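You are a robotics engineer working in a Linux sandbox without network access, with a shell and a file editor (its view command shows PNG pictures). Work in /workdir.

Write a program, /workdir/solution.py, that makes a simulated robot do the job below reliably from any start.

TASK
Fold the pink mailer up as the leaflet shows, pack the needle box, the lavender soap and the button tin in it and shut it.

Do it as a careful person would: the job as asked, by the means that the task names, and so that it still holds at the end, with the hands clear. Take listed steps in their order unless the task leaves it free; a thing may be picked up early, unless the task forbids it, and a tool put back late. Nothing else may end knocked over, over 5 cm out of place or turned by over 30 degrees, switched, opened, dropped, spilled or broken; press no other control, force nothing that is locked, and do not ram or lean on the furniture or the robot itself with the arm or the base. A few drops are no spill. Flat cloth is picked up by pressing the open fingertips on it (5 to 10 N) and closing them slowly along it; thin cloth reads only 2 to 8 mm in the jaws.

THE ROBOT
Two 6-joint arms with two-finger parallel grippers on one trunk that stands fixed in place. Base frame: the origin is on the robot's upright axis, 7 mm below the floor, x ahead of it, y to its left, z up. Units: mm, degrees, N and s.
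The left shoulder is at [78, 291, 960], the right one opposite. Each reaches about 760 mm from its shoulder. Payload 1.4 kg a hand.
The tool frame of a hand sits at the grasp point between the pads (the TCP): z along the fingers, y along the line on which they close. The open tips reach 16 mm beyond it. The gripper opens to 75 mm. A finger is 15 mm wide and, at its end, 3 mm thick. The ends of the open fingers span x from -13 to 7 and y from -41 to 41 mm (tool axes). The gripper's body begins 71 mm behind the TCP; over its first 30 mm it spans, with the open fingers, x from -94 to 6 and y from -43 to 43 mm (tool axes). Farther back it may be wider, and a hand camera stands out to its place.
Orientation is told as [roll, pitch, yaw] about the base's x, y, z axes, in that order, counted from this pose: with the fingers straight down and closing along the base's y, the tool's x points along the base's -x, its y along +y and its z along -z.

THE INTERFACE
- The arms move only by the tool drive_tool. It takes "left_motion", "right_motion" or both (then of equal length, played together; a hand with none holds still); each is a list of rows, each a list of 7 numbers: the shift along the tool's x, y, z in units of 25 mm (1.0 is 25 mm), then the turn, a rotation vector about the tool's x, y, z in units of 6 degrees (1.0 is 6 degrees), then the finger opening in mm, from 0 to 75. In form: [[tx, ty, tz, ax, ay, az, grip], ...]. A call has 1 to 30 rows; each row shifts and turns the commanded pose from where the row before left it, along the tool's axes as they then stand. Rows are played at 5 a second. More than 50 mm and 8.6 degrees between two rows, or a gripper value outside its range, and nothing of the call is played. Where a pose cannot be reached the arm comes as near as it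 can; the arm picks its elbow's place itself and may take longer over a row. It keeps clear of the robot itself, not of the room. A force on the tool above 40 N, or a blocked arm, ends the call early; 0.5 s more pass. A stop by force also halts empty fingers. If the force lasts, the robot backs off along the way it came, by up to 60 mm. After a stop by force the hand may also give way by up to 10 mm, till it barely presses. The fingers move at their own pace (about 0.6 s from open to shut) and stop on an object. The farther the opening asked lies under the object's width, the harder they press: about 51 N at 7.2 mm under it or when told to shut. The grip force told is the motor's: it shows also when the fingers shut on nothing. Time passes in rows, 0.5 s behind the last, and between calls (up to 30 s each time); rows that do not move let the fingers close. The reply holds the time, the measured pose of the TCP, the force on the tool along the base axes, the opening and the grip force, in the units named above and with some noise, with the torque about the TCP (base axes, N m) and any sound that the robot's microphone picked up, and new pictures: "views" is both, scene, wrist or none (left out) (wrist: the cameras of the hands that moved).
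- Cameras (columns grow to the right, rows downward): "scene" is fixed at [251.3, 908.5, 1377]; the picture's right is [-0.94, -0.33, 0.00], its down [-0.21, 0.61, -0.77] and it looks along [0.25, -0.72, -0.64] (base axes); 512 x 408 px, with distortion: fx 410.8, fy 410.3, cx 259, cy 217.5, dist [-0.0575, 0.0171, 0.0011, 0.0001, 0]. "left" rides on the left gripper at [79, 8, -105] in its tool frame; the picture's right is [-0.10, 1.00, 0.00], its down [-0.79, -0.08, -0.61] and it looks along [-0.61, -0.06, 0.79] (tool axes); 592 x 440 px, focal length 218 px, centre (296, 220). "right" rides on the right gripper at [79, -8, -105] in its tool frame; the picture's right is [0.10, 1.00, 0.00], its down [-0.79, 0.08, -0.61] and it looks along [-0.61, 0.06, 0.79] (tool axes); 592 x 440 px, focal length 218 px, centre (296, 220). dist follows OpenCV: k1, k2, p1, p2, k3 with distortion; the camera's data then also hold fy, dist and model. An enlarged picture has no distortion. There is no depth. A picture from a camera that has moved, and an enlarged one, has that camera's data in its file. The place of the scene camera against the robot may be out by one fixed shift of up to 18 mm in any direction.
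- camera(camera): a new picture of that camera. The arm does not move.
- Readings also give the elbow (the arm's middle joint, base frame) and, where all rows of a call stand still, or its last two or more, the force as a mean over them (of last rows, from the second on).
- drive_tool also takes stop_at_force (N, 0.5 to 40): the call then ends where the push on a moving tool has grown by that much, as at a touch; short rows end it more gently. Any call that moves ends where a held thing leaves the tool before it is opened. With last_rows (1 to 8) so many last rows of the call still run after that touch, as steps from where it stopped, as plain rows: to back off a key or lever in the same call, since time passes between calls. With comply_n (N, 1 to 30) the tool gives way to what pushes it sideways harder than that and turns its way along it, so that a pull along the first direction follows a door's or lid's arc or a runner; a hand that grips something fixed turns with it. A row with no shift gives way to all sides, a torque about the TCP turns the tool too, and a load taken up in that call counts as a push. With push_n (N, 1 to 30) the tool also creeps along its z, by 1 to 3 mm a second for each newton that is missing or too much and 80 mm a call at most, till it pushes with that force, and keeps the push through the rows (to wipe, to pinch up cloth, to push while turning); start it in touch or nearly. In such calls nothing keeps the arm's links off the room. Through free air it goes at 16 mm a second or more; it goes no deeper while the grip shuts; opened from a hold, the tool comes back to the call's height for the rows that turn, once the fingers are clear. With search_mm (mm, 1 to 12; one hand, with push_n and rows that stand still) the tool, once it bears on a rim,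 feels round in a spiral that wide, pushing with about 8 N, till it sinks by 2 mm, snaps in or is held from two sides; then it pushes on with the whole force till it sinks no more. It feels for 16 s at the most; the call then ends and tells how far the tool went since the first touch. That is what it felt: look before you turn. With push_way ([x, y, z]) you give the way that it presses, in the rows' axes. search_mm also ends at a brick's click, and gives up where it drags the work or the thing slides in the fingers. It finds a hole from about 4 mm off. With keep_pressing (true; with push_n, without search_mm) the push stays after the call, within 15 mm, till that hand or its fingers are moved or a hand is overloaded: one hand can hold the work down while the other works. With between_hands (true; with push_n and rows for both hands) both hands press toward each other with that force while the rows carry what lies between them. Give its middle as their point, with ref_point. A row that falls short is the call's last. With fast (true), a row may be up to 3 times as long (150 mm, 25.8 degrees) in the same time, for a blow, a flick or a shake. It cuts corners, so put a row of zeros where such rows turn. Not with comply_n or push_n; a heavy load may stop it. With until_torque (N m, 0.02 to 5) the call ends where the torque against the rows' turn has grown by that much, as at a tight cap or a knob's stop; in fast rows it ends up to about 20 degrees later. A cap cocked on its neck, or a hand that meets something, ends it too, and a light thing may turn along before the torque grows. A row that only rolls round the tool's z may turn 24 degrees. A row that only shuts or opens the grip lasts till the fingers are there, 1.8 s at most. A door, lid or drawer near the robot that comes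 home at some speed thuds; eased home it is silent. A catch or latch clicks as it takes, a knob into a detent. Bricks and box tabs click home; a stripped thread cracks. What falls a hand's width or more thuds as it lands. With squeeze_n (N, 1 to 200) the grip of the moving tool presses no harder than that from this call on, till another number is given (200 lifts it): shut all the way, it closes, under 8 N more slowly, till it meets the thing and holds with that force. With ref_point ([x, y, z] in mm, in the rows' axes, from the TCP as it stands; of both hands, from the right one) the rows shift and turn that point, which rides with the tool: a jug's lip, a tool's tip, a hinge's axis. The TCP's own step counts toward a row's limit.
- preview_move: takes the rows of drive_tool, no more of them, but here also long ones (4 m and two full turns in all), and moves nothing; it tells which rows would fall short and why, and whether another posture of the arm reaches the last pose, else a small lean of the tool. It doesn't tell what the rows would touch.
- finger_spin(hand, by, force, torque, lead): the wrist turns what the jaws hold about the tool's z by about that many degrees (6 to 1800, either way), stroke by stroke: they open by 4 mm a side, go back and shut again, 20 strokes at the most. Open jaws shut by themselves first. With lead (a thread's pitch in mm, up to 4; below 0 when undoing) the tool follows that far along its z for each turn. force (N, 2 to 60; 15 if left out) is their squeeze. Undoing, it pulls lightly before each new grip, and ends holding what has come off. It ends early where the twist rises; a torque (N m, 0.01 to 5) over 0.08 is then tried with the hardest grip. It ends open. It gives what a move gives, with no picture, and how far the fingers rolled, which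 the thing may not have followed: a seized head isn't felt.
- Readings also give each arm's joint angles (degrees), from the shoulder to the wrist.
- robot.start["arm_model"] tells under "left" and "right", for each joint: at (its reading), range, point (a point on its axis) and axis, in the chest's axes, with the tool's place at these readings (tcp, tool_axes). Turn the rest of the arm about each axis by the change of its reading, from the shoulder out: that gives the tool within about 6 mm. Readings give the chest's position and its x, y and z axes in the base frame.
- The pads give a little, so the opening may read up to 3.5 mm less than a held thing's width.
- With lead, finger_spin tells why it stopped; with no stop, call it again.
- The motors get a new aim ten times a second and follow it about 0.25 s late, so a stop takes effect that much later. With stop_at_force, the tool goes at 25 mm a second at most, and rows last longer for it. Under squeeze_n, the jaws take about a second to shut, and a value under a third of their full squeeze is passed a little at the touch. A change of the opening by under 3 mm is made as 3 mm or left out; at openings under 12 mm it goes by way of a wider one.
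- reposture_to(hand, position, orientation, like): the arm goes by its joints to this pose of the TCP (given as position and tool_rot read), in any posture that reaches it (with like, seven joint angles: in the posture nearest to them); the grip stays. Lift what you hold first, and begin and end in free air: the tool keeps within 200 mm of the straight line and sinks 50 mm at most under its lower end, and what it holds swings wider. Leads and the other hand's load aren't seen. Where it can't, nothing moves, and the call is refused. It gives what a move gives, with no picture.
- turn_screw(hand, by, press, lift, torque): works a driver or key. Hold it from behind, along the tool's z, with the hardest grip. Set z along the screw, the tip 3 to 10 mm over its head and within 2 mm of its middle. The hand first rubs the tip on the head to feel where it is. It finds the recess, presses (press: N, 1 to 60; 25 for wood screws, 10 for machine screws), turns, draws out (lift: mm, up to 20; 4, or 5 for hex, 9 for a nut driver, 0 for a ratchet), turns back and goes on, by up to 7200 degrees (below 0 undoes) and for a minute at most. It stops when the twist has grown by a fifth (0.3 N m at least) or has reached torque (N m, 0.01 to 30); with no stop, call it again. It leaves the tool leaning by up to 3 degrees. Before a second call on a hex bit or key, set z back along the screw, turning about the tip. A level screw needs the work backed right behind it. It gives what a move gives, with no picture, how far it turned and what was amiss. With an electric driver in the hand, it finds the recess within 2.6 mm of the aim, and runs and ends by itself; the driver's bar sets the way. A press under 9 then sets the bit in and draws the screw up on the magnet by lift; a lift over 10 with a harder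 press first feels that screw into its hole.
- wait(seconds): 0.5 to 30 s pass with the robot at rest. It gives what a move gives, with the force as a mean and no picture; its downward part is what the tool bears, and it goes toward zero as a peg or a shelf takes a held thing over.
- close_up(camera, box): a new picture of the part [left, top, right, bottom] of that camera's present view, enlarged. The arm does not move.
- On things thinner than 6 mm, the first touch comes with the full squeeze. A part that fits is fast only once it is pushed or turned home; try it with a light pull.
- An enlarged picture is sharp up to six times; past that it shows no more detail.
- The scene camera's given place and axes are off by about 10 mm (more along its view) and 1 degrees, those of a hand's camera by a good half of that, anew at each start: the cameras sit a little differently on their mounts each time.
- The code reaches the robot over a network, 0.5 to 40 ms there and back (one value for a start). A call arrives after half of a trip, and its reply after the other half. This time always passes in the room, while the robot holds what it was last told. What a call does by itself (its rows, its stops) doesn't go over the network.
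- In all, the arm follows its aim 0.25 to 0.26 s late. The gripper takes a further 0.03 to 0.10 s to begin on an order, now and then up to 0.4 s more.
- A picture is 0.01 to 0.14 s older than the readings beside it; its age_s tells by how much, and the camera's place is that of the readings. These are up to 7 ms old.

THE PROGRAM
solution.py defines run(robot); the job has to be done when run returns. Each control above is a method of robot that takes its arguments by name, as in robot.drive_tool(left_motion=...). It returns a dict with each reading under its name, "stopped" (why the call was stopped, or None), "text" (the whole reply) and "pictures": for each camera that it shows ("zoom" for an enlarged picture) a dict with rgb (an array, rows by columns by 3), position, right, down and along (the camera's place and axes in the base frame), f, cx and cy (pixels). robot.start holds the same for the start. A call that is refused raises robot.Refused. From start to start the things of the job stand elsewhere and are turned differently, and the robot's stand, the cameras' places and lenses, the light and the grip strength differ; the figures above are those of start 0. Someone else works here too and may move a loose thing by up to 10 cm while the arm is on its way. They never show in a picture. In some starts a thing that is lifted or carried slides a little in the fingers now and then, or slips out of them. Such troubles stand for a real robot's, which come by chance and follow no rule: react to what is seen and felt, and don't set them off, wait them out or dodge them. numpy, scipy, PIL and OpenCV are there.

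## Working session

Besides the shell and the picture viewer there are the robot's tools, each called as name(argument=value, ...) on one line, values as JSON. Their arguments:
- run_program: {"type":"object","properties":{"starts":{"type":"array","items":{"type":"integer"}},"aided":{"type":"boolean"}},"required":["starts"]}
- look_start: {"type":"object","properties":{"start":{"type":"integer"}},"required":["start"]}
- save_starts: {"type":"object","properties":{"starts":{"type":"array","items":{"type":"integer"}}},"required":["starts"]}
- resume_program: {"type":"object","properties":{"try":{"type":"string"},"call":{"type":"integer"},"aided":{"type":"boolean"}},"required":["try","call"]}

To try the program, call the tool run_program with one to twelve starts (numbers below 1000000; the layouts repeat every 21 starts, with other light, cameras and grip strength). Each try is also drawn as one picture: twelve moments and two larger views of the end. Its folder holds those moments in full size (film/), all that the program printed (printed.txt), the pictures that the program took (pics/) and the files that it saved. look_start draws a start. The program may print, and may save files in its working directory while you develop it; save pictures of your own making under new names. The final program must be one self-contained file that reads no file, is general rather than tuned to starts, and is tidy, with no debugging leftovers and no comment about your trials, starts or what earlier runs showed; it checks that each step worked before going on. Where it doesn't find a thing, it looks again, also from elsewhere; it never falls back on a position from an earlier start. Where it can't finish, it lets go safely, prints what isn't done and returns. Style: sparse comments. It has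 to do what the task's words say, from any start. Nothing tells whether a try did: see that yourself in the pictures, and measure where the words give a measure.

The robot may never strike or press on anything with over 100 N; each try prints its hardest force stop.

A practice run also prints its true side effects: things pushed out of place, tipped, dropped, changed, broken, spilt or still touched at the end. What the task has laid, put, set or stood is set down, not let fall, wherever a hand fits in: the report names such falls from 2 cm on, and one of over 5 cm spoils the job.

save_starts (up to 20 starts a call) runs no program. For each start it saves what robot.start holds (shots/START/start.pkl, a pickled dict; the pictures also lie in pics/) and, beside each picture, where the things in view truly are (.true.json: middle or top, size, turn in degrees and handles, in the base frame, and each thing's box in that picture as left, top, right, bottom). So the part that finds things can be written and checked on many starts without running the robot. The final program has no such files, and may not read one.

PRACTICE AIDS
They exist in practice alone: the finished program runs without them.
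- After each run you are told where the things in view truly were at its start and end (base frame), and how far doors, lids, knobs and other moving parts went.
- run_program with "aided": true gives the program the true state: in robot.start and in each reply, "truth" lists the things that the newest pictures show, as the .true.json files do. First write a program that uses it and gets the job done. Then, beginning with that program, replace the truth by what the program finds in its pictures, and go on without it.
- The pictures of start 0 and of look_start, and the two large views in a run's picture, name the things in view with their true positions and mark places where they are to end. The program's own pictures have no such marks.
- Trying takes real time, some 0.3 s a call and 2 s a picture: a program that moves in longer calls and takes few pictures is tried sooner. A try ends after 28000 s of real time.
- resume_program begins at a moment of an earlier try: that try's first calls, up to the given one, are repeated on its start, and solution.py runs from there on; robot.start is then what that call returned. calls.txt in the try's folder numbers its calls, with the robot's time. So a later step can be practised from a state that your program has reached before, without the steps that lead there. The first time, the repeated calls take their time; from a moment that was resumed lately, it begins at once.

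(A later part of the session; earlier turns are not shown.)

View /workdir/v/a.png

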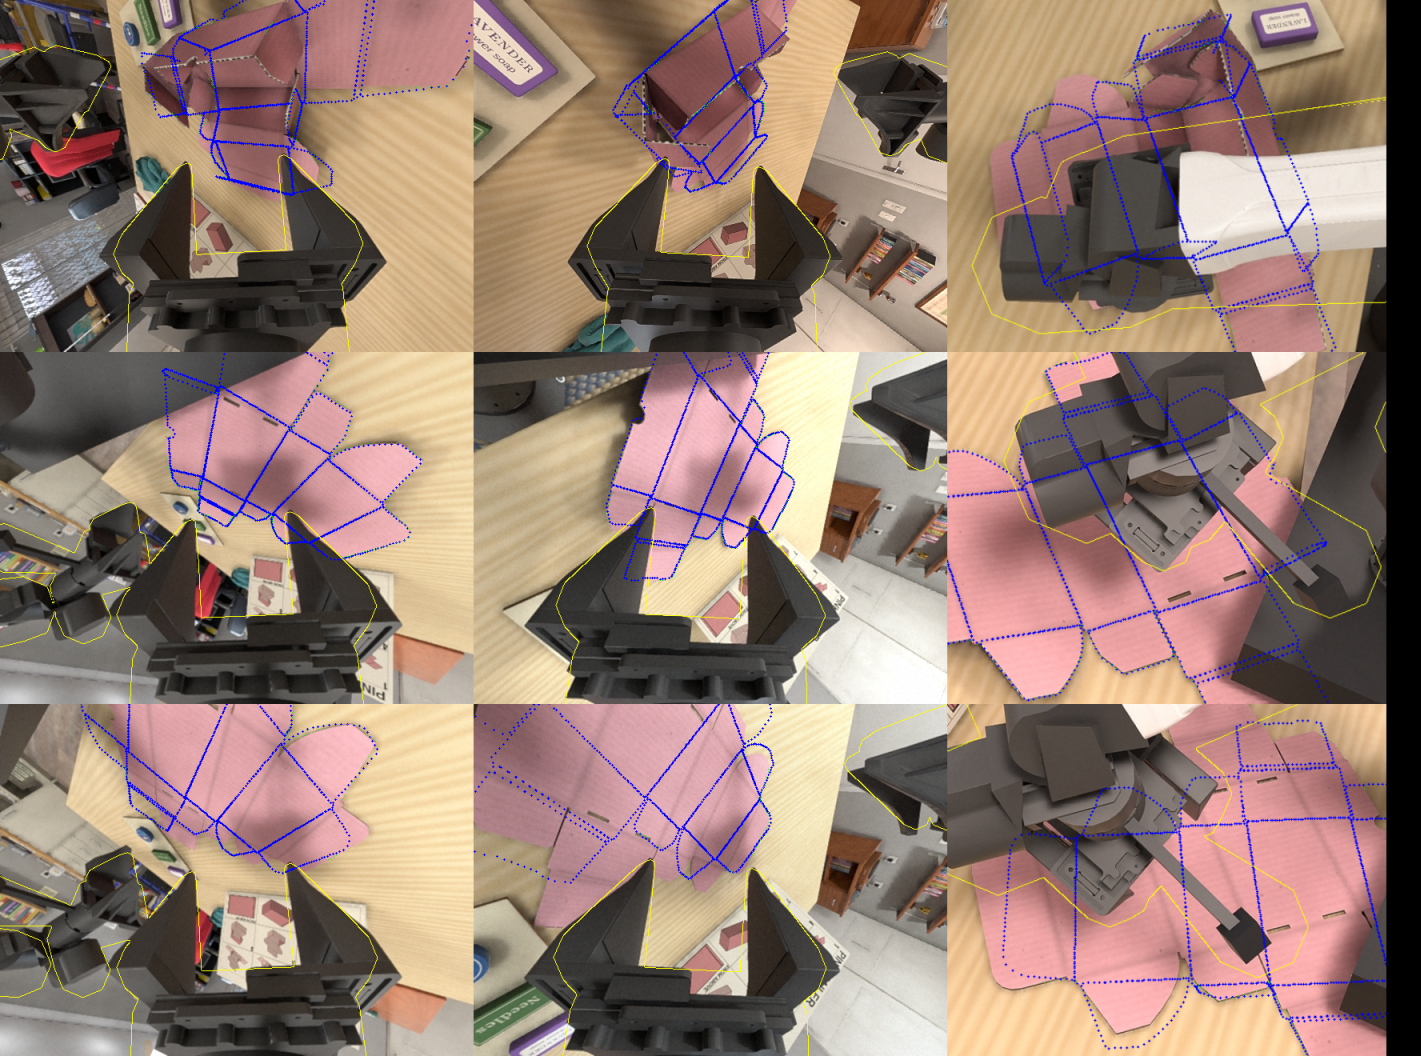

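```bash
cd /workdir && python3 - <<'E'
exec(open('/workdir/exp/ed.py').read())
V='src/40_vision.py'
sub(V,'''        """Where the robot's own parts are in the picture."""
        mask = np.zeros(self.rgb.shape[:2], np.uint8)
''','''        """Where the robot's arms and its other, dark grey parts are in the picture."""
        pink, warm, bright = np.moveaxis(self.tones, 2, 0)
        mask = ndimage.binary_opening((bright < 4.7) & (abs(pink) < 0.12) & (warm < 0.22), iterations=3).astype(np.uint8)
''')
sub(V,"moves = np.vstack([0 * Z, np.eye(3), -np.eye(3)]) * [step, step, step / 3]","moves = np.array(list(itertools.product((0, -1, 1), repeat=3))) * [step, step, step / 3]")
E
./build.sh exp/full.py; export OMP_NUM_THREADS=1; python3 exp/looks.py '094_start*' /tmp/a.txt; cat /tmp/a.txt
```

```text
203 looks 230 s; q 0.776 crease errors 35 pose errors 6
094 1 0455 q0.14 xy[20.  3.] yaw7.5 fe-=2(74) w-=-17(1) o-=17(0) fe+=20(85) be+=1(79) i+=23(50)
094 1 0461 q0.07 xy[ 4. -6.] yaw3.5 back=89(32) o-=10(0) be+=90(79) w+=-19(-4) o+=90(50) i+=90(-4)
094 1 0468 q0.33 xy[-10.  -4.] front=106(88) back=34(89) fe+=14(85) o+=70(50) i+=31(80)
094 1 0525 q0.43 xy[-7. -7.] front=105(88) back=30(68) fe+=25(85) be+=69(79) w+=-17(-0) i+=89(68)
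094 11 0320 q0.82 fe+=80(69)
094 11 0518 q0.8 fe+=50(86)
094 14 0045 q0.57 o-=-1(40)
094 14 0129 q0.7 front=21(7) fe-=70(0)
094 14 0145 q0.7 front=21(7) fe-=70(0)
094 14 0161 q0.71 front=19(7) fe-=70(0)
094 14 0179 q0.72 fe-=65(0)
094 3 0385 q0.69 tuck=8(-1)
094 3 0727 q0.68 tuck=102(92)
```

```bash
cd /workdir && python3 - <<'E'
exec(open('/workdir/exp/ed.py').read())
sub('src/60_work.py',"""                tip, axes = arm.pose
                self.rig.move(arm, dict(at=tip, push=0 * Z, spot=0 * Z, grip=min(arm.width + 14, 75), rows=4),""","""                (tip, axes), grip = arm.pose, min(arm.width + 14, 75) * (arm.width > 1)
                self.rig.move(arm, dict(at=tip, push=0 * Z, spot=0 * Z, grip=grip, rows=4),""")
J='src/70_job.py'
sub(J,"""        self.look({'lid': 88, 'tuck': 92})
""","""        self.look({'lid': 88, 'tuck': 92})
        if self.mailer['lid'] >= 72:
            self.press_lid()
""")
sub(J,"mailer['lid'] < 89:","mailer['lid'] < 88:")
sub(J,"for angle in angles(mailer['lid'], 90)]","for angle in angles(min(mailer['lid'], 85), 90)]")
sub('exp/dbg.py',"print('WRONG');H.mailer=t;seen=1","print('WRONG')")
sub('exp/sim.py',"follow=lambda v,s,w:(s[0],1)","follow=lambda v,s,w:(s[0],1)\n_fitted=fitted\nfitted=lambda v,m,s:m if v[0] is None else _fitted(v,m,s)")
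sub('exp/feas.py',"+[f'plate:{jostling(b,[]):.0f}']*int(jostling(b,[])>1)","+[f'plate:{j:.0f}' for j in [jostling(bodies(arm,p['q'],20,p.get('push',0*Z)),[])] if j>1]")
E
./build.sh exp/full.py; export OMP_NUM_THREADS=1; timeout 575 python3 exp/walk.py 0 1 2 3 4 5 6 7 8 9 10 11
```

```text
1 1271s cpu 53 shifts 7 fold_earf1=28
0 1213s cpu 66 shifts 7
2 1317s cpu 52 shifts 8 packn=40
3 1314s cpu 74 shifts 8
4 1190s cpu 55 shifts 4
5 1244s cpu 45 shifts 6
6 1320s cpu 58 shifts 9
7 1288s cpu 58 shifts 8 fold_earf1=28 packl=29
8 1219s cpu 52 shifts 5
9 1183s cpu 33 shifts 4 fold_wing-=28
10 1227s cpu 46 shifts 7
11 1240s cpu 42 shifts 6
```

```bash
cd /workdir && export OMP_NUM_THREADS=1; timeout 575 python3 exp/walk.py 12 13 14 15 16 17 18 19 20
```

```text
12 1181s cpu 36 shifts 4
13 1077s cpu 44 shifts 3
15 1393s cpu 66 shifts 13 fold_back=54
14 1278s cpu 86 shifts 11
16 1270s cpu 59 shifts 7
17 1309s cpu 52 shifts 10
19 1209s cpu 35 shifts 6
18 1264s cpu 74 shifts 9 fold_earf1=31
20 1223s cpu 50 shifts 6
```

```bash
cd /workdir
cat exp/smoke.py | head -30; OMP_NUM_THREADS=1 timeout 500 python3 exp/smoke.py 2>&1 | tail -8
```

```text
import os;os.chdir('/tmp')
exec(open('/workdir/exp/sim.py').read().split('Rig.view=')[0])
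class F(Fake):
    def camera(s,camera): return s.start
f=F();r=Rig(f);f.P={a.side:[a.command[0]-a.command[1]@TIP,a.command[1]] for a in r.arms};print(fmt(discover(r)))
try: run(f)
except Exception: traceback.print_exc(limit=-2)
Traceback (most recent call last):
  File "<string>", line 2206, in run
  File "<string>", line 2312, in _note_survey
KeyError: 'pink mailer'
[416.  82. 742.] y-93.0 
   calibrate 0.29 0.87
```

run_program(starts=[0,2,4,5,8,13,15,16,17,18,19,20], aided=true)

```text
start 0: the program ran to its end; ended at 1098 s after 405 calls; force stops 0; side effects: none; picture: runs/104_start0/film.png
truly, at the start (base frame, mm): pink mailer middle [424.0, 273.0, 748.0], turned -23.0 degrees; needle box middle [448.0, -164.0, 763.0], turned -107.0 degrees; pink mailer inside top [425.0, 276.0, 750.0], turned -23.0 degrees; lavender soap middle [536.0, -198.0, 763.0], turned -116.0 degrees; button tin middle [359.0, -130.0, 763.0], turned -111.0 degrees; pink mailer left front ear middle [278.0, 235.0, 748.0], turned to -0.0 degrees (shut 90.0, open 0.0); pink mailer front wall middle [388.0, 187.0, 748.0], turned to 0.0 degrees (shut 90.0, open 0.0); pink mailer left outer wall middle [299.0, 325.0, 748.0], turned to -0.0 degrees (shut 90.0, open 0.0); pink mailer left wall top middle [263.0, 341.0, 748.0], turned to 0.0 degrees (shut 90.0, open 0.0); pink mailer left inner wall middle [227.0, 356.0, 748.0], turned to 0.0 degrees (shut 90.0, open 0.0); pink mailer right front ear middle [499.0, 142.0, 748.0], turned to -0.0 degrees (shut 90.0, open 0.0); pink mailer left back ear middle [349.0, 404.0, 748.0], turned to 0.0 degrees (shut 90.0, open 0.0); pink mailer back wall middle [460.0, 359.0, 748.0], turned to -0.0 degrees (shut 90.0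, open 0.0); pink mailer right outer wall middle [548.0, 220.0, 748.0], turned to -0.0 degrees (shut 90.0, open 0.0); pink mailer right wall top middle [585.0, 205.0, 748.0], turned to 0.0 degrees (shut 90.0, open 0.0); narrow cream board middle [448.0, -164.0, 751.0], turned -111.0 degrees
truly, at the end (base frame, mm): pink mailer middle [384.0, 121.0, 748.0], turned -50.0 degrees; needle box middle [447.0, -165.0, 763.0], turned -107.0 degrees; pink mailer inside top [387.0, 124.0, 750.0], turned -50.0 degrees; lavender soap middle [536.0, -198.0, 763.0], turned -116.0 degrees; button tin middle [358.0, -131.0, 763.0], turned -111.0 degrees; pink mailer left lid wing middle [418.0, 300.0, 832.0], turned to 0.6 degrees (shut 90.0, open 0.0); pink mailer left back ear middle [365.0, 262.0, 777.0], turned to -9.4 degrees (shut 90.0, open 0.0); pink mailer left inner wall middle [245.0, 284.0, 748.0], turned to 0.1 degrees (shut 90.0, open 0.0); pink mailer tuck flap middle [555.0, 267.0, 864.0], turned to -1.3 degrees (shut 90.0, open 0.0); pink mailer left wall top middle [271.0, 254.0, 748.0], turned to 0.2 degrees (shut 90.0, open 0.0); pink mailer lid middle [493.0, 214.0, 832.0], turned to -39.3 degrees (shut 90.0, open 0.0); pink mailer left outer wall middle [296.0, 224.0, 748.0], turned to -0.0 degrees (shut 90.0, open 0.0); pink mailer left front ear middle [251.0, 165.0, 780.0], turned to -12.1 degrees (shut 90.0, open 0.0); pink mailer back wall middle [440.0, 169.0, 780.0], turned to 61.0 degrees (shut 90.0, open 0.0); narrow cream board middle [447.0, -165.0, 751.0], turned -111.0 degrees; pink mailer front wall middle [332.0, 77.0, 783.0], turned to 72.1 degrees (shut 90.0, open 0.0)
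truly, parts that move: pink mailer left front ear turns from 90 (shut) to 0 (open) degrees: -0 at the start, -30.2 to -0 on the way, -12.1 at the end; pink mailer front wall turns from 90 (shut) to 0 (open) degrees: 0 at the start, 0 to 148 on the way, 72.1 at the end; pink mailer left outer wall turns from 90 (shut) to 0 (open) degrees: -0 at the start, -0 to 0.3 on the way, -0 at the end; pink mailer left wall top turns from 90 (shut) to 0 (open) degrees: 0 at the start, -0.3 to 0.2 on the way, 0.2 at the end; pink mailer left inner wall turns from 90 (shut) to 0 (open) degrees: 0 at the start, -0.1 to 0.1 on the way, 0.1 at the end; pink mailer right front ear turns from 90 (shut) to 0 (open) degrees: -0 at the start, -30.2 to 144.8 on the way, 81.4 at the end; pink mailer left back ear turns from 90 (shut) to 0 (open) degrees: 0 at the start, -28.5 to 0 on the way, -9.4 at the end; pink mailer back wall turns from 90 (shut) to 0 (open) degrees: -0 at the start, -0.5 to 147.5 on the way, 61 at the end
Stopped: fold_ear keeps failing. Not done: folding the mailer up, packing the needle box, packing the lavender soap, packing the button tin, shutting the mailer
DONE

start 2: the program did not end by itself; ended at 441 s after 168 calls; force stops 0; side effects: none; picture: runs/104_start2/film.png
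truly, at the start (base frame, mm): pink mailer middle [360.0, 378.0, 735.0], turned -66.0 degrees; needle box middle [606.0, 18.0, 750.0], turned -10.0 degrees; pink mailer inside top [364.0, 379.0, 737.0], turned -66.0 degrees; lavender soap middle [628.0, 111.0, 750.0], turned -19.0 degrees; button tin middle [583.0, -74.0, 750.0], turned -14.0 degrees; pink mailer front wall middle [276.0, 340.0, 735.0], turned to 0.0 degrees (shut 90.0, open 0.0); pink mailer back wall middle [445.0, 416.0, 735.0], turned to -0.0 degrees (shut 90.0, open 0.0); pink mailer right outer wall middle [416.0, 255.0, 735.0], turned to -0.0 degrees (shut 90.0, open 0.0); pink mailer left outer wall middle [304.0, 501.0, 735.0], turned to -0.0 degrees (shut 90.0, open 0.0); pink mailer right front ear middle [326.0, 231.0, 735.0], turned to -0.0 degrees (shut 90.0, open 0.0); pink mailer right back ear middle [493.0, 306.0, 735.0], turned to 0.0 degrees (shut 90.0, open 0.0); pink mailer left front ear middle [227.0, 450.0, 735.0], turned to -0.0 degrees (shut 90.0, open 0.0); pink mailer left back ear middle [394.0, 525.0, 735.0], turned to 0.0 degrees (shut 90.0, open 0.0); pink mailer right wall top middle [432.0, 219.0, 735.0], turned to 0.0 degrees (shut 90.0, open 0.0); pink mailer left wall top middle [288.0, 537.0, 735.0], turned to 0.0 degrees (shut 90.0, open 0.0); pink mailer lid middle [528.0, 454.0, 735.0], turned to -0.0 degrees (shut 90.0, open 0.0)
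truly, at the end (base frame, mm): pink mailer middle [350.0, 238.0, 735.0], turned -47.0 degrees; needle box middle [606.0, 18.0, 750.0], turned -10.0 degrees; pink mailer inside top [352.0, 240.0, 737.0], turned -47.0 degrees; lavender soap middle [628.0, 111.0, 750.0], turned -19.0 degrees; button tin middle [583.0, -74.0, 750.0], turned -14.0 degrees; pink mailer right front ear middle [382.0, 105.0, 769.0], turned to -13.3 degrees (shut 90.0, open 0.0); pink mailer front wall middle [305.0, 196.0, 771.0], turned to 83.2 degrees (shut 90.0, open 0.0); pink mailer left back ear middle [335.0, 388.0, 735.0], turned to 0.0 degrees (shut 90.0, open 0.0); pink mailer right outer wall middle [441.0, 139.0, 735.0], turned to -0.0 degrees (shut 90.0, open 0.0); pink mailer right wall top middle [469.0, 109.0, 735.0], turned to 0.0 degrees (shut 90.0, open 0.0); pink mailer left outer wall middle [258.0, 336.0, 735.0], turned to 0.0 degrees (shut 90.0, open 0.0); pink mailer left lid wing middle [406.0, 446.0, 741.0], turned to 0.0 degrees (shut 90.0, open 0.0); pink mailer left front ear middle [220.0, 280.0, 769.0], turned to -13.3 degrees (shut 90.0, open 0.0); pink mailer left wall top middle [231.0, 366.0, 735.0], turned to -0.0 degrees (shut 90.0, open 0.0); pink mailer left inner wall middle [204.0, 394.0, 735.0], turned to 0.0 degrees (shut 90.0, open 0.0); pink mailer right inner wall middle [495.0, 81.0, 735.0], turned to 0.0 degrees (shut 90.0, open 0.0)
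truly, parts that move: pink mailer front wall turns from 90 (shut) to 0 (open) degrees: 0 at the start, 0 to 148.4 on the way, 83.2 at the end; pink mailer back wall turns from 90 (shut) to 0 (open) degrees: -0 at the start, -1.2 to 12.7 on the way, -0 at the end; pink mailer right outer wall turns from 90 (shut) to 0 (open) degrees: -0 at the start, -0 to 0.4 on the way, -0 at the end; pink mailer left outer wall turns from 90 (shut) to 0 (open) degrees: -0 at the start, -0 to 0.1 on the way, 0 at the end; pink mailer right front ear turns from 90 (shut) to 0 (open) degrees: -0 at the start, -32.3 to -0 on the way, -13.3 at the end; pink mailer right back ear turns from 90 (shut) to 0 (open) degrees: 0 at the start, 0 to 0 on the way, 0 at the end; pink mailer left front ear turns from 90 (shut) to 0 (open) degrees: -0 at the start, -32.3 to -0 on the way, -13.3 at the end; pink mailer left back ear turns from 90 (shut) to 0 (open) degrees: 0 at the start, 0 to 0 on the way, 0 at the end

start 4: the program ran to its end; ended at 1828 s after 771 calls; force stops 1, the hardest at 40 N; side effects: none; picture: runs/104_start4/film.png
truly, at the start (base frame, mm): pink mailer middle [402.0, 229.0, 751.0], turned -148.0 degrees; needle box middle [359.0, -264.0, 765.0], turned 16.0 degrees; pink mailer inside top [404.0, 225.0, 752.0], turned -148.0 degrees; lavender soap middle [338.0, -171.0, 766.0], turned 7.0 degrees; button tin middle [379.0, -357.0, 766.0], turned 12.0 degrees; pink mailer right back ear middle [347.0, 88.0, 751.0], turned to 0.0 degrees (shut 90.0, open 0.0); pink mailer right outer wall middle [287.0, 158.0, 751.0], turned to -0.0 degrees (shut 90.0, open 0.0); pink mailer right wall top middle [253.0, 137.0, 751.0], turned to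 0.0 degrees (shut 90.0, open 0.0); pink mailer right inner wall middle [219.0, 117.0, 751.0], turned to 0.0 degrees (shut 90.0, open 0.0); pink mailer right lid wing middle [401.0, 12.0, 751.0], turned to 0.0 degrees (shut 90.0, open 0.0); pink mailer back wall middle [450.0, 149.0, 751.0], turned to -0.0 degrees (shut 90.0, open 0.0); pink mailer right front ear middle [251.0, 244.0, 751.0], turned to -0.0 degrees (shut 90.0, open 0.0); narrow cream board middle [359.0, -264.0, 753.0], turned 12.0 degrees; pink mailer lid middle [498.0, 72.0, 751.0], turned to -0.0 degrees (shut 90.0, open 0.0); pink mailer front wall middle [353.0, 308.0, 751.0], turned to 0.0 degrees (shut 90.0, open 0.0); pink mailer tuck flap middle [544.0, -3.0, 751.0], turned to -0.0 degrees (shut 90.0, open 0.0)
truly, at the end (base frame, mm): pink mailer middle [424.0, 1.0, 751.0], turned -70.0 degrees; narrow cream board middle [361.0, -266.0, 753.0], turned 12.0 degrees; pink mailer left wall top middle [391.0, 90.0, 824.0], turned to 85.5 degrees (shut 90.0, open 0.0); pink mailer left outer wall middle [390.0, 93.0, 788.0], turned to 89.6 degrees (shut 90.0, open 0.0); pink mailer right wall top middle [457.0, -89.0, 824.0], turned to 93.3 degrees (shut 90.0, open 0.0); pink mailer right front ear middle [427.0, -99.0, 786.0], turned to 89.5 degrees (shut 90.0, open 0.0); pink mailer left lid wing middle [397.0, 80.0, 795.0], turned to 96.7 degrees (shut 90.0, open 0.0); pink mailer right outer wall middle [458.0, -92.0, 788.0], turned to 89.6 degrees (shut 90.0, open 0.0); pink mailer right inner wall middle [455.0, -85.0, 788.0], turned to 86.2 degrees (shut 90.0, open 0.0)
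truly, parts that move: pink mailer right back ear turns from 90 (shut) to 0 (open) degrees: 0 at the start, -29.8 to 144.5 on the way, 90 at the end; pink mailer right outer wall turns from 90 (shut) to 0 (open) degrees: -0 at the start, -1.6 to 90.4 on the way, 89.6 at the end; pink mailer right wall top turns from 90 (shut) to 0 (open) degrees: 0 at the start, 0 to 94.8 on the way, 93.3 at the end; pink mailer right inner wall turns from 90 (shut) to 0 (open) degrees: 0 at the start, 0 to 139.3 on the way, 86.2 at the end; pink mailer right lid wing turns from 90 (shut) to 0 (open) degrees: 0 at the start, -0.1 to 172 on the way, 96.4 at the end; pink mailer back wall turns from 90 (shut) to 0 (open) degrees: -0 at the start, -1.2 to 147.9 on the way, 91 at the end; pink mailer right front ear turns from 90 (shut) to 0 (open) degrees: -0 at the start, -52.1 to 144.7 on the way, 89.5 at the end; pink mailer lid turns from 90 (shut) to 0 (open) degrees: -0 at the start, -80.2 to 91.4 on the way, 91.4 at the end
The mailer is folded, packed and shut.
DONE

start 5: the program ran to its end; ended at 1866 s after 821 calls; force stops 1, the hardest at 49 N; side effects: none; picture: runs/104_start5/film.png
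truly, at the start (base frame, mm): pink mailer middle [447.0, 288.0, 740.0], turned -128.0 degrees; needle box middle [536.0, -220.0, 754.0], turned -111.0 degrees; pink mailer inside top [450.0, 286.0, 741.0], turned -128.0 degrees; lavender soap middle [622.0, -261.0, 755.0], turned -120.0 degrees; button tin middle [450.0, -180.0, 755.0], turned -115.0 degrees; pink mailer right outer wall middle [364.0, 182.0, 740.0], turned to -0.0 degrees (shut 90.0, open 0.0); pink mailer right wall top middle [339.0, 151.0, 740.0], turned to 0.0 degrees (shut 90.0, open 0.0); pink mailer right front ear middle [301.0, 250.0, 740.0], turned to -0.0 degrees (shut 90.0, open 0.0); pink mailer right back ear middle [445.0, 137.0, 740.0], turned to 0.0 degrees (shut 90.0, open 0.0); pink mailer right inner wall middle [315.0, 120.0, 740.0], turned to 0.0 degrees (shut 90.0, open 0.0); pink mailer front wall middle [374.0, 345.0, 740.0], turned to 0.0 degrees (shut 90.0, open 0.0); pink mailer back wall middle [520.0, 231.0, 740.0], turned to -0.0 degrees (shut 90.0, open 0.0); pink mailer right lid wing middle [521.0, 85.0, 740.0], turned to 0.0 degrees (shut 90.0, open 0.0); pink mailer lid middle [592.0, 174.0, 740.0], turned to -0.0 degrees (shut 90.0, open 0.0); pink mailer left outer wall middle [531.0, 394.0, 740.0], turned to -0.0 degrees (shut 90.0, open 0.0); pink mailer left front ear middle [449.0, 439.0, 740.0], turned to -0.0 degrees (shut 90.0, open 0.0)
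truly, at the end (base frame, mm): pink mailer left wall top middle [402.0, 168.0, 813.0], turned to 87.0 degrees (shut 90.0, open 0.0); pink mailer left outer wall middle [401.0, 171.0, 777.0], turned to 89.6 degrees (shut 90.0, open 0.0); pink mailer left lid wing middle [405.0, 161.0, 783.0], turned to 89.2 degrees (shut 90.0, open 0.0); narrow cream board middle [536.0, -221.0, 742.0], turned -115.0 degrees; pink mailer lid middle [421.0, 75.0, 810.0], turned to 91.4 degrees (shut 90.0, open 0.0); pink mailer front wall middle [365.0, 63.0, 776.0], turned to 89.3 degrees (shut 90.0, open 0.0); pink mailer tuck flap middle [368.0, 64.0, 775.0], turned to 88.3 degrees (shut 90.0, open 0.0); pink mailer back wall middle [476.0, 86.0, 776.0], turned to 91.0 degrees (shut 90.0, open 0.0)
truly, parts that move: pink mailer right outer wall turns from 90 (shut) to 0 (open) degrees: -0 at the start, -0.6 to 90.4 on the way, 89.6 at the end; pink mailer right wall top turns from 90 (shut) to 0 (open) degrees: 0 at the start, 0 to 90.4 on the way, 87.9 at the end; pink mailer right front ear turns from 90 (shut) to 0 (open) degrees: -0 at the start, -54.7 to 144.7 on the way, 89.5 at the end; pink mailer right back ear turns from 90 (shut) to 0 (open) degrees: 0 at the start, -25.6 to 146.7 on the way, 90 at the end; pink mailer right inner wall turns from 90 (shut) to 0 (open) degrees: 0 at the start, 0 to 133.2 on the way, 91.6 at the end; pink mailer front wall turns from 90 (shut) to 0 (open) degrees: 0 at the start, 0 to 154.2 on the way, 89.3 at the end; pink mailer back wall turns from 90 (shut) to 0 (open) degrees: -0 at the start, -1 to 146.1 on the way, 91 at the end; pink mailer right lid wing turns from 90 (shut) to 0 (open) degrees: 0 at the start, -0.6 to 172 on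 the way, 96 at the end
The mailer is folded, packed and shut.
DONE

start 8: the program ran to its end; ended at 823 s after 300 calls; force stops 0; side effects: none; picture: runs/104_start8/film.png
truly, at the start (base frame, mm): pink mailer middle [448.0, 91.0, 747.0], turned -105.0 degrees; needle box middle [539.0, -342.0, 761.0], turned 143.0 degrees; pink mailer inside top [452.0, 90.0, 748.0], turned -105.0 degrees; lavender soap middle [477.0, -414.0, 762.0], turned 134.0 degrees; button tin middle [601.0, -270.0, 762.0], turned 139.0 degrees; pink mailer front wall middle [359.0, 115.0, 747.0], turned to 0.0 degrees (shut 90.0, open 0.0); pink mailer right front ear middle [328.0, -1.0, 747.0], turned to -0.0 degrees (shut 90.0, open 0.0); pink mailer right outer wall middle [413.0, -40.0, 747.0], turned to -0.0 degrees (shut 90.0, open 0.0); pink mailer left front ear middle [391.0, 231.0, 747.0], turned to -0.0 degrees (shut 90.0, open 0.0); pink mailer right wall top middle [403.0, -78.0, 747.0], turned to 0.0 degrees (shut 90.0, open 0.0); pink mailer left outer wall middle [483.0, 221.0, 747.0], turned to -0.0 degrees (shut 90.0, open 0.0); pink mailer right inner wall middle [392.0, -116.0, 747.0], turned to 0.0 degrees (shut 90.0, open 0.0); pink mailer back wall middle [538.0, 66.0, 747.0], turned to -0.0 degrees (shut 90.0, open 0.0); pink mailer right back ear middle [505.0, -49.0, 747.0], turned to 0.0 degrees (shut 90.0, open 0.0); pink mailer left wall top middle [494.0, 260.0, 747.0], turned to 0.0 degrees (shut 90.0, open 0.0); pink mailer left back ear middle [568.0, 183.0, 747.0], turned to 0.0 degrees (shut 90.0, open 0.0)
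truly, at the end (base frame, mm): pink mailer middle [351.0, 47.0, 771.0], turned -157.0 degrees; needle box middle [539.0, -342.0, 761.0], turned 143.0 degrees; lavender soap middle [477.0, -414.0, 762.0], turned 134.0 degrees; button tin middle [601.0, -270.0, 762.0], turned 139.0 degrees; pink mailer tuck flap middle [453.0, -192.0, 794.0], turned to 0.3 degrees (shut 90.0, open 0.0); narrow cream board middle [539.0, -342.0, 749.0], turned 139.0 degrees; pink mailer left front ear middle [439.0, 139.0, 832.0], turned to -26.2 degrees (shut 90.0, open 0.0); pink mailer right lid wing middle [315.0, -160.0, 766.0], turned to 1.2 degrees (shut 90.0, open 0.0); pink mailer front wall middle [336.0, 83.0, 829.0], turned to 83.7 degrees (shut 90.0, open 0.0); pink mailer lid middle [421.0, -116.0, 765.0], turned to 19.4 degrees (shut 90.0, open 0.0); pink mailer left outer wall middle [475.0, 100.0, 771.0], turned to 0.2 degrees (shut 90.0, open 0.0); pink mailer left wall top middle [512.0, 115.0, 771.0], turned to 0.3 degrees (shut 90.0, open 0.0); pink mailer right front ear middle [224.0, 49.0, 833.0], turned to -31.5 degrees (shut 90.0, open 0.0); pink mailer left inner wall middle [548.0, 130.0, 772.0], turned to 0.3 degrees (shut 90.0, open 0.0); pink mailer right back ear middle [275.0, -80.0, 748.0], turned to 0.1 degrees (shut 90.0, open 0.0)
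truly, parts that move: pink mailer front wall turns from 90 (shut) to 0 (open) degrees: 0 at the start, 0 to 158.5 on the way, 83.7 at the end; pink mailer right front ear turns from 90 (shut) to 0 (open) degrees: -0 at the start, -68.7 to -0 on the way, -31.5 at the end; pink mailer right outer wall turns from 90 (shut) to 0 (open) degrees: -0 at the start, -7.2 to -0 on the way, -1 at the end; pink mailer left front ear turns from 90 (shut) to 0 (open) degrees: -0 at the start, -66.1 to -0 on the way, -26.2 at the end; pink mailer right wall top turns from 90 (shut) to 0 (open) degrees: 0 at the start, -1.3 to 0 on the way, -1.3 at the end; pink mailer left outer wall turns from 90 (shut) to 0 (open) degrees: -0 at the start, -0.3 to 1.5 on the way, 0.2 at the end; pink mailer right inner wall turns from 90 (shut) to 0 (open) degrees: 0 at the start, -1.3 to 0 on the way, -1.3 at the end; pink mailer back wall turns from 90 (shut) to 0 (open) degrees: -0 at the start, -0.4 to 57.5 on the way, 24.4 at the end
Stopped: raise_back keeps failing. Not done: folding the mailer up, packing the needle box, packing the lavender soap, packing the button tin, shutting the mailer
DONE

start 13: the program ran to its end; ended at 1391 s after 556 calls; force stops 0; side effects: none; picture: runs/104_start13/film.png
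truly, at the start (base frame, mm): pink mailer middle [427.0, 121.0, 751.0], turned -63.0 degrees; needle box middle [382.0, -280.0, 765.0], turned 104.0 degrees; pink mailer inside top [430.0, 123.0, 752.0], turned -63.0 degrees; lavender soap middle [289.0, -296.0, 766.0], turned 95.0 degrees; button tin middle [476.0, -264.0, 766.0], turned 100.0 degrees; narrow cream board middle [382.0, -280.0, 753.0], turned 100.0 degrees; pink mailer front wall middle [344.0, 79.0, 751.0], turned to 0.0 degrees (shut 90.0, open 0.0); pink mailer right front ear middle [398.0, -28.0, 751.0], turned to -0.0 degrees (shut 90.0, open 0.0); pink mailer left front ear middle [291.0, 187.0, 751.0], turned to -0.0 degrees (shut 90.0, open 0.0); pink mailer right outer wall middle [487.0, 0.0, 751.0], turned to -0.0 degrees (shut 90.0, open 0.0); pink mailer left outer wall middle [366.0, 241.0, 751.0], turned to -0.0 degrees (shut 90.0, open 0.0); pink mailer right wall top middle [505.0, -36.0, 751.0], turned to 0.0 degrees (shut 90.0, open 0.0); pink mailer right inner wall middle [522.0, -71.0, 751.0], turned to 0.0 degrees (shut 90.0, open 0.0); pink mailer left wall top middle [348.0, 277.0, 751.0], turned to 0.0 degrees (shut 90.0, open 0.0); pink mailer back wall middle [510.0, 162.0, 751.0], turned to -0.0 degrees (shut 90.0, open 0.0); pink mailer left inner wall middle [331.0, 312.0, 751.0], turned to 0.0 degrees (shut 90.0, open 0.0)
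truly, at the end (base frame, mm): pink mailer middle [382.0, 67.0, 751.0], turned -82.0 degrees; needle box middle [382.0, -280.0, 765.0], turned 104.0 degrees; pink mailer inside top [386.0, 68.0, 752.0], turned -82.0 degrees; lavender soap middle [289.0, -296.0, 766.0], turned 95.0 degrees; button tin middle [476.0, -264.0, 766.0], turned 100.0 degrees; narrow cream board middle [382.0, -280.0, 753.0], turned 100.0 degrees; pink mailer left inner wall middle [354.0, 280.0, 752.0], turned to -0.0 degrees (shut 90.0, open 0.0); pink mailer left wall top middle [359.0, 241.0, 751.0], turned to 0.1 degrees (shut 90.0, open 0.0); pink mailer left lid wing middle [490.0, 197.0, 851.0], turned to 1.1 degrees (shut 90.0, open 0.0); pink mailer left outer wall middle [364.0, 201.0, 751.0], turned to 0.5 degrees (shut 90.0, open 0.0); pink mailer left front ear middle [335.0, 161.0, 788.0], turned to 81.8 degrees (shut 90.0, open 0.0); pink mailer left back ear middle [412.0, 171.0, 792.0], turned to 81.2 degrees (shut 90.0, open 0.0); pink mailer right inner wall middle [402.0, -85.0, 819.0], turned to 52.0 degrees (shut 90.0, open 0.0); pink mailer right wall top middle [404.0, -98.0, 783.0], turned to 38.6 degrees (shut 90.0, open 0.0); pink mailer front wall middle [324.0, 60.0, 787.0], turned to 85.8 degrees (shut 90.0, open 0.0); pink mailer lid middle [506.0, 84.0, 850.0], turned to -38.7 degrees (shut 90.0, open 0.0)
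truly, parts that move: pink mailer front wall turns from 90 (shut) to 0 (open) degrees: 0 at the start, 0 to 150.6 on the way, 85.8 at the end; pink mailer right front ear turns from 90 (shut) to 0 (open) degrees: -0 at the start, -38.5 to 143.9 on the way, 81.9 at the end; pink mailer left front ear turns from 90 (shut) to 0 (open) degrees: -0 at the start, -41.8 to 145.3 on the way, 81.8 at the end; pink mailer right outer wall turns from 90 (shut) to 0 (open) degrees: -0 at the start, -0 to 90.4 on the way, 23.4 at the end; pink mailer left outer wall turns from 90 (shut) to 0 (open) degrees: -0 at the start, -0.1 to 0.6 on the way, 0.5 at the end; pink mailer right wall top turns from 90 (shut) to 0 (open) degrees: 0 at the start, 0 to 73.3 on the way, 38.6 at the end; pink mailer right inner wall turns from 90 (shut) to 0 (open) degrees: 0 at the start, 0 to 139.7 on the way, 52 at the end; pink mailer left wall top turns from 90 (shut) to 0 (open) degrees: 0 at the start, 0 to 0.2 on the way, 0.1 at the end
Stopped: raise_side keeps failing. Not done: folding the mailer up, packing the needle box, packing the lavender soap, packing the button tin, shutting the mailer
DONE

start 15: the program ran to its end; ended at 1279 s after 435 calls; force stops 0; side effects: none; picture: runs/104_start15/film.png
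truly, at the start (base frame, mm): pink mailer middle [299.0, 142.0, 750.0], turned -65.0 degrees; needle box middle [433.0, -287.0, 764.0], turned 162.0 degrees; pink mailer inside top [303.0, 143.0, 751.0], turned -65.0 degrees; lavender soap middle [398.0, -375.0, 765.0], turned 153.0 degrees; button tin middle [468.0, -199.0, 765.0], turned 158.0 degrees; pink mailer right outer wall middle [356.0, 19.0, 750.0], turned to -0.0 degrees (shut 90.0, open 0.0); pink mailer front wall middle [215.0, 103.0, 750.0], turned to 0.0 degrees (shut 90.0, open 0.0); pink mailer back wall middle [384.0, 180.0, 750.0], turned to -0.0 degrees (shut 90.0, open 0.0); pink mailer right front ear middle [266.0, -6.0, 750.0], turned to -0.0 degrees (shut 90.0, open 0.0); pink mailer right back ear middle [433.0, 71.0, 750.0], turned to 0.0 degrees (shut 90.0, open 0.0); pink mailer right wall top middle [372.0, -17.0, 750.0], turned to 0.0 degrees (shut 90.0, open 0.0); pink mailer right inner wall middle [389.0, -53.0, 750.0], turned to 0.0 degrees (shut 90.0, open 0.0); pink mailer left outer wall middle [243.0, 264.0, 750.0], turned to -0.0 degrees (shut 90.0, open 0.0); pink mailer left front ear middle [166.0, 212.0, 750.0], turned to -0.0 degrees (shut 90.0, open 0.0); narrow cream board middle [433.0, -287.0, 752.0], turned 158.0 degrees; pink mailer left back ear middle [332.0, 289.0, 750.0], turned to 0.0 degrees (shut 90.0, open 0.0)
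truly, at the end (base frame, mm): pink mailer middle [411.0, 125.0, 757.0], turned -26.0 degrees; needle box middle [433.0, -287.0, 764.0], turned 162.0 degrees; pink mailer inside top [413.0, 129.0, 758.0], turned -26.0 degrees; lavender soap middle [398.0, -375.0, 765.0], turned 153.0 degrees; button tin middle [468.0, -199.0, 765.0], turned 158.0 degrees; pink mailer left lid wing middle [388.0, 340.0, 757.0], turned to 0.0 degrees (shut 90.0, open 0.0); pink mailer left back ear middle [342.0, 260.0, 750.0], turned to 0.2 degrees (shut 90.0, open 0.0); pink mailer tuck flap middle [528.0, 370.0, 768.0], turned to 1.1 degrees (shut 90.0, open 0.0); narrow cream board middle [433.0, -287.0, 752.0], turned 158.0 degrees; pink mailer lid middle [491.0, 291.0, 757.0], turned to 7.0 degrees (shut 90.0, open 0.0); pink mailer left inner wall middle [218.0, 218.0, 757.0], turned to -0.1 degrees (shut 90.0, open 0.0); pink mailer left wall top middle [254.0, 201.0, 757.0], turned to -0.1 degrees (shut 90.0, open 0.0); pink mailer left outer wall middle [290.0, 184.0, 757.0], turned to 0.1 degrees (shut 90.0, open 0.0); pink mailer back wall middle [451.0, 209.0, 750.0], turned to 6.5 degrees (shut 90.0, open 0.0); pink mailer left front ear middle [281.0, 116.0, 802.0], turned to -44.3 degrees (shut 90.0, open 0.0); pink mailer front wall middle [391.0, 83.0, 798.0], turned to 97.7 degrees (shut 90.0, open 0.0)
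truly, parts that move: pink mailer right outer wall turns from 90 (shut) to 0 (open) degrees: -0 at the start, -0 to 1.4 on the way, 0 at the end; pink mailer front wall turns from 90 (shut) to 0 (open) degrees: 0 at the start, 0 to 162.3 on the way, 97.7 at the end; pink mailer back wall turns from 90 (shut) to 0 (open) degrees: -0 at the start, -1.3 to 60.7 on the way, 6.5 at the end; pink mailer right front ear turns from 90 (shut) to 0 (open) degrees: -0 at the start, -77.3 to 0.2 on the way, -44.3 at the end; pink mailer right back ear turns from 90 (shut) to 0 (open) degrees: 0 at the start, 0 to 0 on the way, 0 at the end; pink mailer right wall top turns from 90 (shut) to 0 (open) degrees: 0 at the start, -0.2 to 0 on the way, -0.1 at the end; pink mailer right inner wall turns from 90 (shut) to 0 (open) degrees: 0 at the start, 0 to 0.2 on the way, 0.1 at the end; pink mailer left outer wall turns from 90 (shut) to 0 (open) degrees: -0 at the start, -0.1 to 0.6 on the way, 0.1 at the end
Stopped: start_lid keeps failing. Not done: folding the mailer up, packing the needle box, packing the lavender soap, packing the button tin, shutting the mailer
DONE

start 16: the program ran to its end; ended at 814 s after 303 calls; force stops 0; side effects: none; picture: runs/104_start16/film.png
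truly, at the start (base frame, mm): pink mailer middle [457.0, 249.0, 733.0], turned 156.0 degrees; needle box middle [520.0, -233.0, 747.0], turned 21.0 degrees; pink mailer inside top [455.0, 245.0, 734.0], turned 156.0 degrees; lavender soap middle [492.0, -142.0, 748.0], turned 12.0 degrees; button tin middle [547.0, -325.0, 748.0], turned 17.0 degrees; pink mailer back wall middle [419.0, 164.0, 733.0], turned to -0.0 degrees (shut 90.0, open 0.0); pink mailer right back ear middle [310.0, 215.0, 733.0], turned to 0.0 degrees (shut 90.0, open 0.0); pink mailer lid middle [381.0, 81.0, 733.0], turned to -0.0 degrees (shut 90.0, open 0.0); pink mailer right lid wing middle [277.0, 128.0, 733.0], turned to 0.0 degrees (shut 90.0, open 0.0); pink mailer right outer wall middle [334.0, 304.0, 733.0], turned to -0.0 degrees (shut 90.0, open 0.0); pink mailer tuck flap middle [346.0, 1.0, 733.0], turned to -0.0 degrees (shut 90.0, open 0.0); pink mailer left back ear middle [529.0, 116.0, 733.0], turned to 0.0 degrees (shut 90.0, open 0.0); pink mailer left lid wing middle [486.0, 34.0, 733.0], turned to 0.0 degrees (shut 90.0, open 0.0); pink mailer right wall top middle [297.0, 320.0, 733.0], turned to 0.0 degrees (shut 90.0, open 0.0); pink mailer right inner wall middle [262.0, 337.0, 733.0], turned to 0.0 degrees (shut 90.0, open 0.0); pink mailer front wall middle [495.0, 334.0, 733.0], turned to 0.0 degrees (shut 90.0, open 0.0)
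truly, at the end (base frame, mm): pink mailer middle [402.0, 237.0, 757.0], turned -132.0 degrees; needle box middle [520.0, -230.0, 747.0], turned 20.0 degrees; pink mailer inside top [405.0, 235.0, 757.0], turned -132.0 degrees; lavender soap middle [505.0, -138.0, 748.0], turned 11.0 degrees; button tin middle [546.0, -322.0, 748.0], turned 16.0 degrees; pink mailer left front ear middle [441.0, 359.0, 819.0], turned to -30.5 degrees (shut 90.0, open 0.0); pink mailer front wall middle [372.0, 264.0, 816.0], turned to 82.8 degrees (shut 90.0, open 0.0); pink mailer right front ear middle [285.0, 186.0, 819.0], turned to -30.4 degrees (shut 90.0, open 0.0); pink mailer left outer wall middle [493.0, 337.0, 757.0], turned to 0.2 degrees (shut 90.0, open 0.0); pink mailer left wall top middle [519.0, 367.0, 758.0], turned to -0.0 degrees (shut 90.0, open 0.0); pink mailer left inner wall middle [546.0, 396.0, 758.0], turned to -0.0 degrees (shut 90.0, open 0.0); narrow cream board middle [520.0, -230.0, 735.0], turned 16.0 degrees; pink mailer right outer wall middle [311.0, 137.0, 757.0], turned to 0.1 degrees (shut 90.0, open 0.0); pink mailer left back ear middle [547.0, 269.0, 733.0], turned to 0.1 degrees (shut 90.0, open 0.0); pink mailer back wall middle [467.0, 178.0, 733.0], turned to 25.1 degrees (shut 90.0, open 0.0); pink mailer right wall top middle [285.0, 108.0, 757.0], turned to -0.1 degrees (shut 90.0, open 0.0)
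truly, parts that move: pink mailer back wall turns from 90 (shut) to 0 (open) degrees: -0 at the start, -0.4 to 66.4 on the way, 25.1 at the end; pink mailer right back ear turns from 90 (shut) to 0 (open) degrees: 0 at the start, 0 to 0.1 on the way, 0.1 at the end; pink mailer lid turns from 90 (shut) to 0 (open) degrees: -0 at the start, -2.1 to 56.8 on the way, 11.6 at the end; pink mailer right lid wing turns from 90 (shut) to 0 (open) degrees: 0 at the start, -22.8 to 4 on the way, -6.1 at the end; pink mailer right outer wall turns from 90 (shut) to 0 (open) degrees: -0 at the start, -0 to 0.6 on the way, 0.1 at the end; pink mailer tuck flap turns from 90 (shut) to 0 (open) degrees: -0 at the start, -11.7 to 8.3 on the way, -0.7 at the end; pink mailer left back ear turns from 90 (shut) to 0 (open) degrees: 0 at the start, 0 to 0.1 on the way, 0.1 at the end; pink mailer left lid wing turns from 90 (shut) to 0 (open) degrees: 0 at the start, -0.1 to 5 on the way, 1.1 at the end
Stopped: raise_back keeps failing. Not done: folding the mailer up, packing the needle box, packing the lavender soap, packing the button tin, shutting the mailer
DONE

start 17: the program did not end by itself; ended at 565 s after 209 calls; force stops 0; side effects: none; picture: runs/104_start17/film.png
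truly, at the start (base frame, mm): pink mailer middle [473.0, 138.0, 741.0], turned -36.0 degrees; needle box middle [463.0, -274.0, 756.0], turned -169.0 degrees; pink mailer inside top [475.0, 142.0, 743.0], turned -36.0 degrees; lavender soap middle [475.0, -368.0, 756.0], turned -178.0 degrees; button tin middle [451.0, -179.0, 756.0], turned -173.0 degrees; pink mailer left front ear middle [322.0, 136.0, 741.0], turned to -0.0 degrees (shut 90.0, open 0.0); pink mailer left outer wall middle [364.0, 218.0, 741.0], turned to -0.0 degrees (shut 90.0, open 0.0); pink mailer front wall middle [418.0, 64.0, 741.0], turned to 0.0 degrees (shut 90.0, open 0.0); pink mailer left wall top middle [332.0, 242.0, 741.0], turned to 0.0 degrees (shut 90.0, open 0.0); pink mailer left inner wall middle [300.0, 265.0, 741.0], turned to 0.0 degrees (shut 90.0, open 0.0); pink mailer left back ear middle [430.0, 283.0, 741.0], turned to 0.0 degrees (shut 90.0, open 0.0); pink mailer back wall middle [528.0, 213.0, 741.0], turned to -0.0 degrees (shut 90.0, open 0.0); pink mailer right front ear middle [515.0, -7.0, 741.0], turned to -0.0 degrees (shut 90.0, open 0.0); pink mailer right outer wall middle [582.0, 59.0, 741.0], turned to -0.0 degrees (shut 90.0, open 0.0); pink mailer left lid wing middle [489.0, 354.0, 741.0], turned to 0.0 degrees (shut 90.0, open 0.0); pink mailer right back ear middle [624.0, 141.0, 741.0], turned to 0.0 degrees (shut 90.0, open 0.0)
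truly, at the end (base frame, mm): pink mailer middle [410.0, 146.0, 741.0], turned -71.0 degrees; needle box middle [463.0, -274.0, 756.0], turned -169.0 degrees; pink mailer inside top [413.0, 147.0, 743.0], turned -71.0 degrees; lavender soap middle [475.0, -368.0, 756.0], turned -178.0 degrees; button tin middle [451.0, -179.0, 756.0], turned -173.0 degrees; pink mailer right front ear middle [380.0, 11.0, 775.0], turned to -24.9 degrees (shut 90.0, open 0.0); pink mailer left lid wing middle [525.0, 305.0, 810.0], turned to 1.4 degrees (shut 90.0, open 0.0); pink mailer right outer wall middle [453.0, 18.0, 741.0], turned to 0.1 degrees (shut 90.0, open 0.0); pink mailer left front ear middle [304.0, 234.0, 775.0], turned to -24.9 degrees (shut 90.0, open 0.0); pink mailer front wall middle [352.0, 126.0, 777.0], turned to 82.6 degrees (shut 90.0, open 0.0); pink mailer left back ear middle [455.0, 288.0, 755.0], turned to 0.0 degrees (shut 90.0, open 0.0); pink mailer right wall top middle [466.0, -20.0, 741.0], turned to 0.0 degrees (shut 90.0, open 0.0); pink mailer left outer wall middle [366.0, 273.0, 741.0], turned to 0.0 degrees (shut 90.0, open 0.0); pink mailer right back ear middle [532.0, 60.0, 755.0], turned to 0.1 degrees (shut 90.0, open 0.0); pink mailer left wall top middle [353.0, 311.0, 741.0], turned to -0.0 degrees (shut 90.0, open 0.0); pink mailer right inner wall middle [478.0, -57.0, 741.0], turned to 0.0 degrees (shut 90.0, open 0.0)
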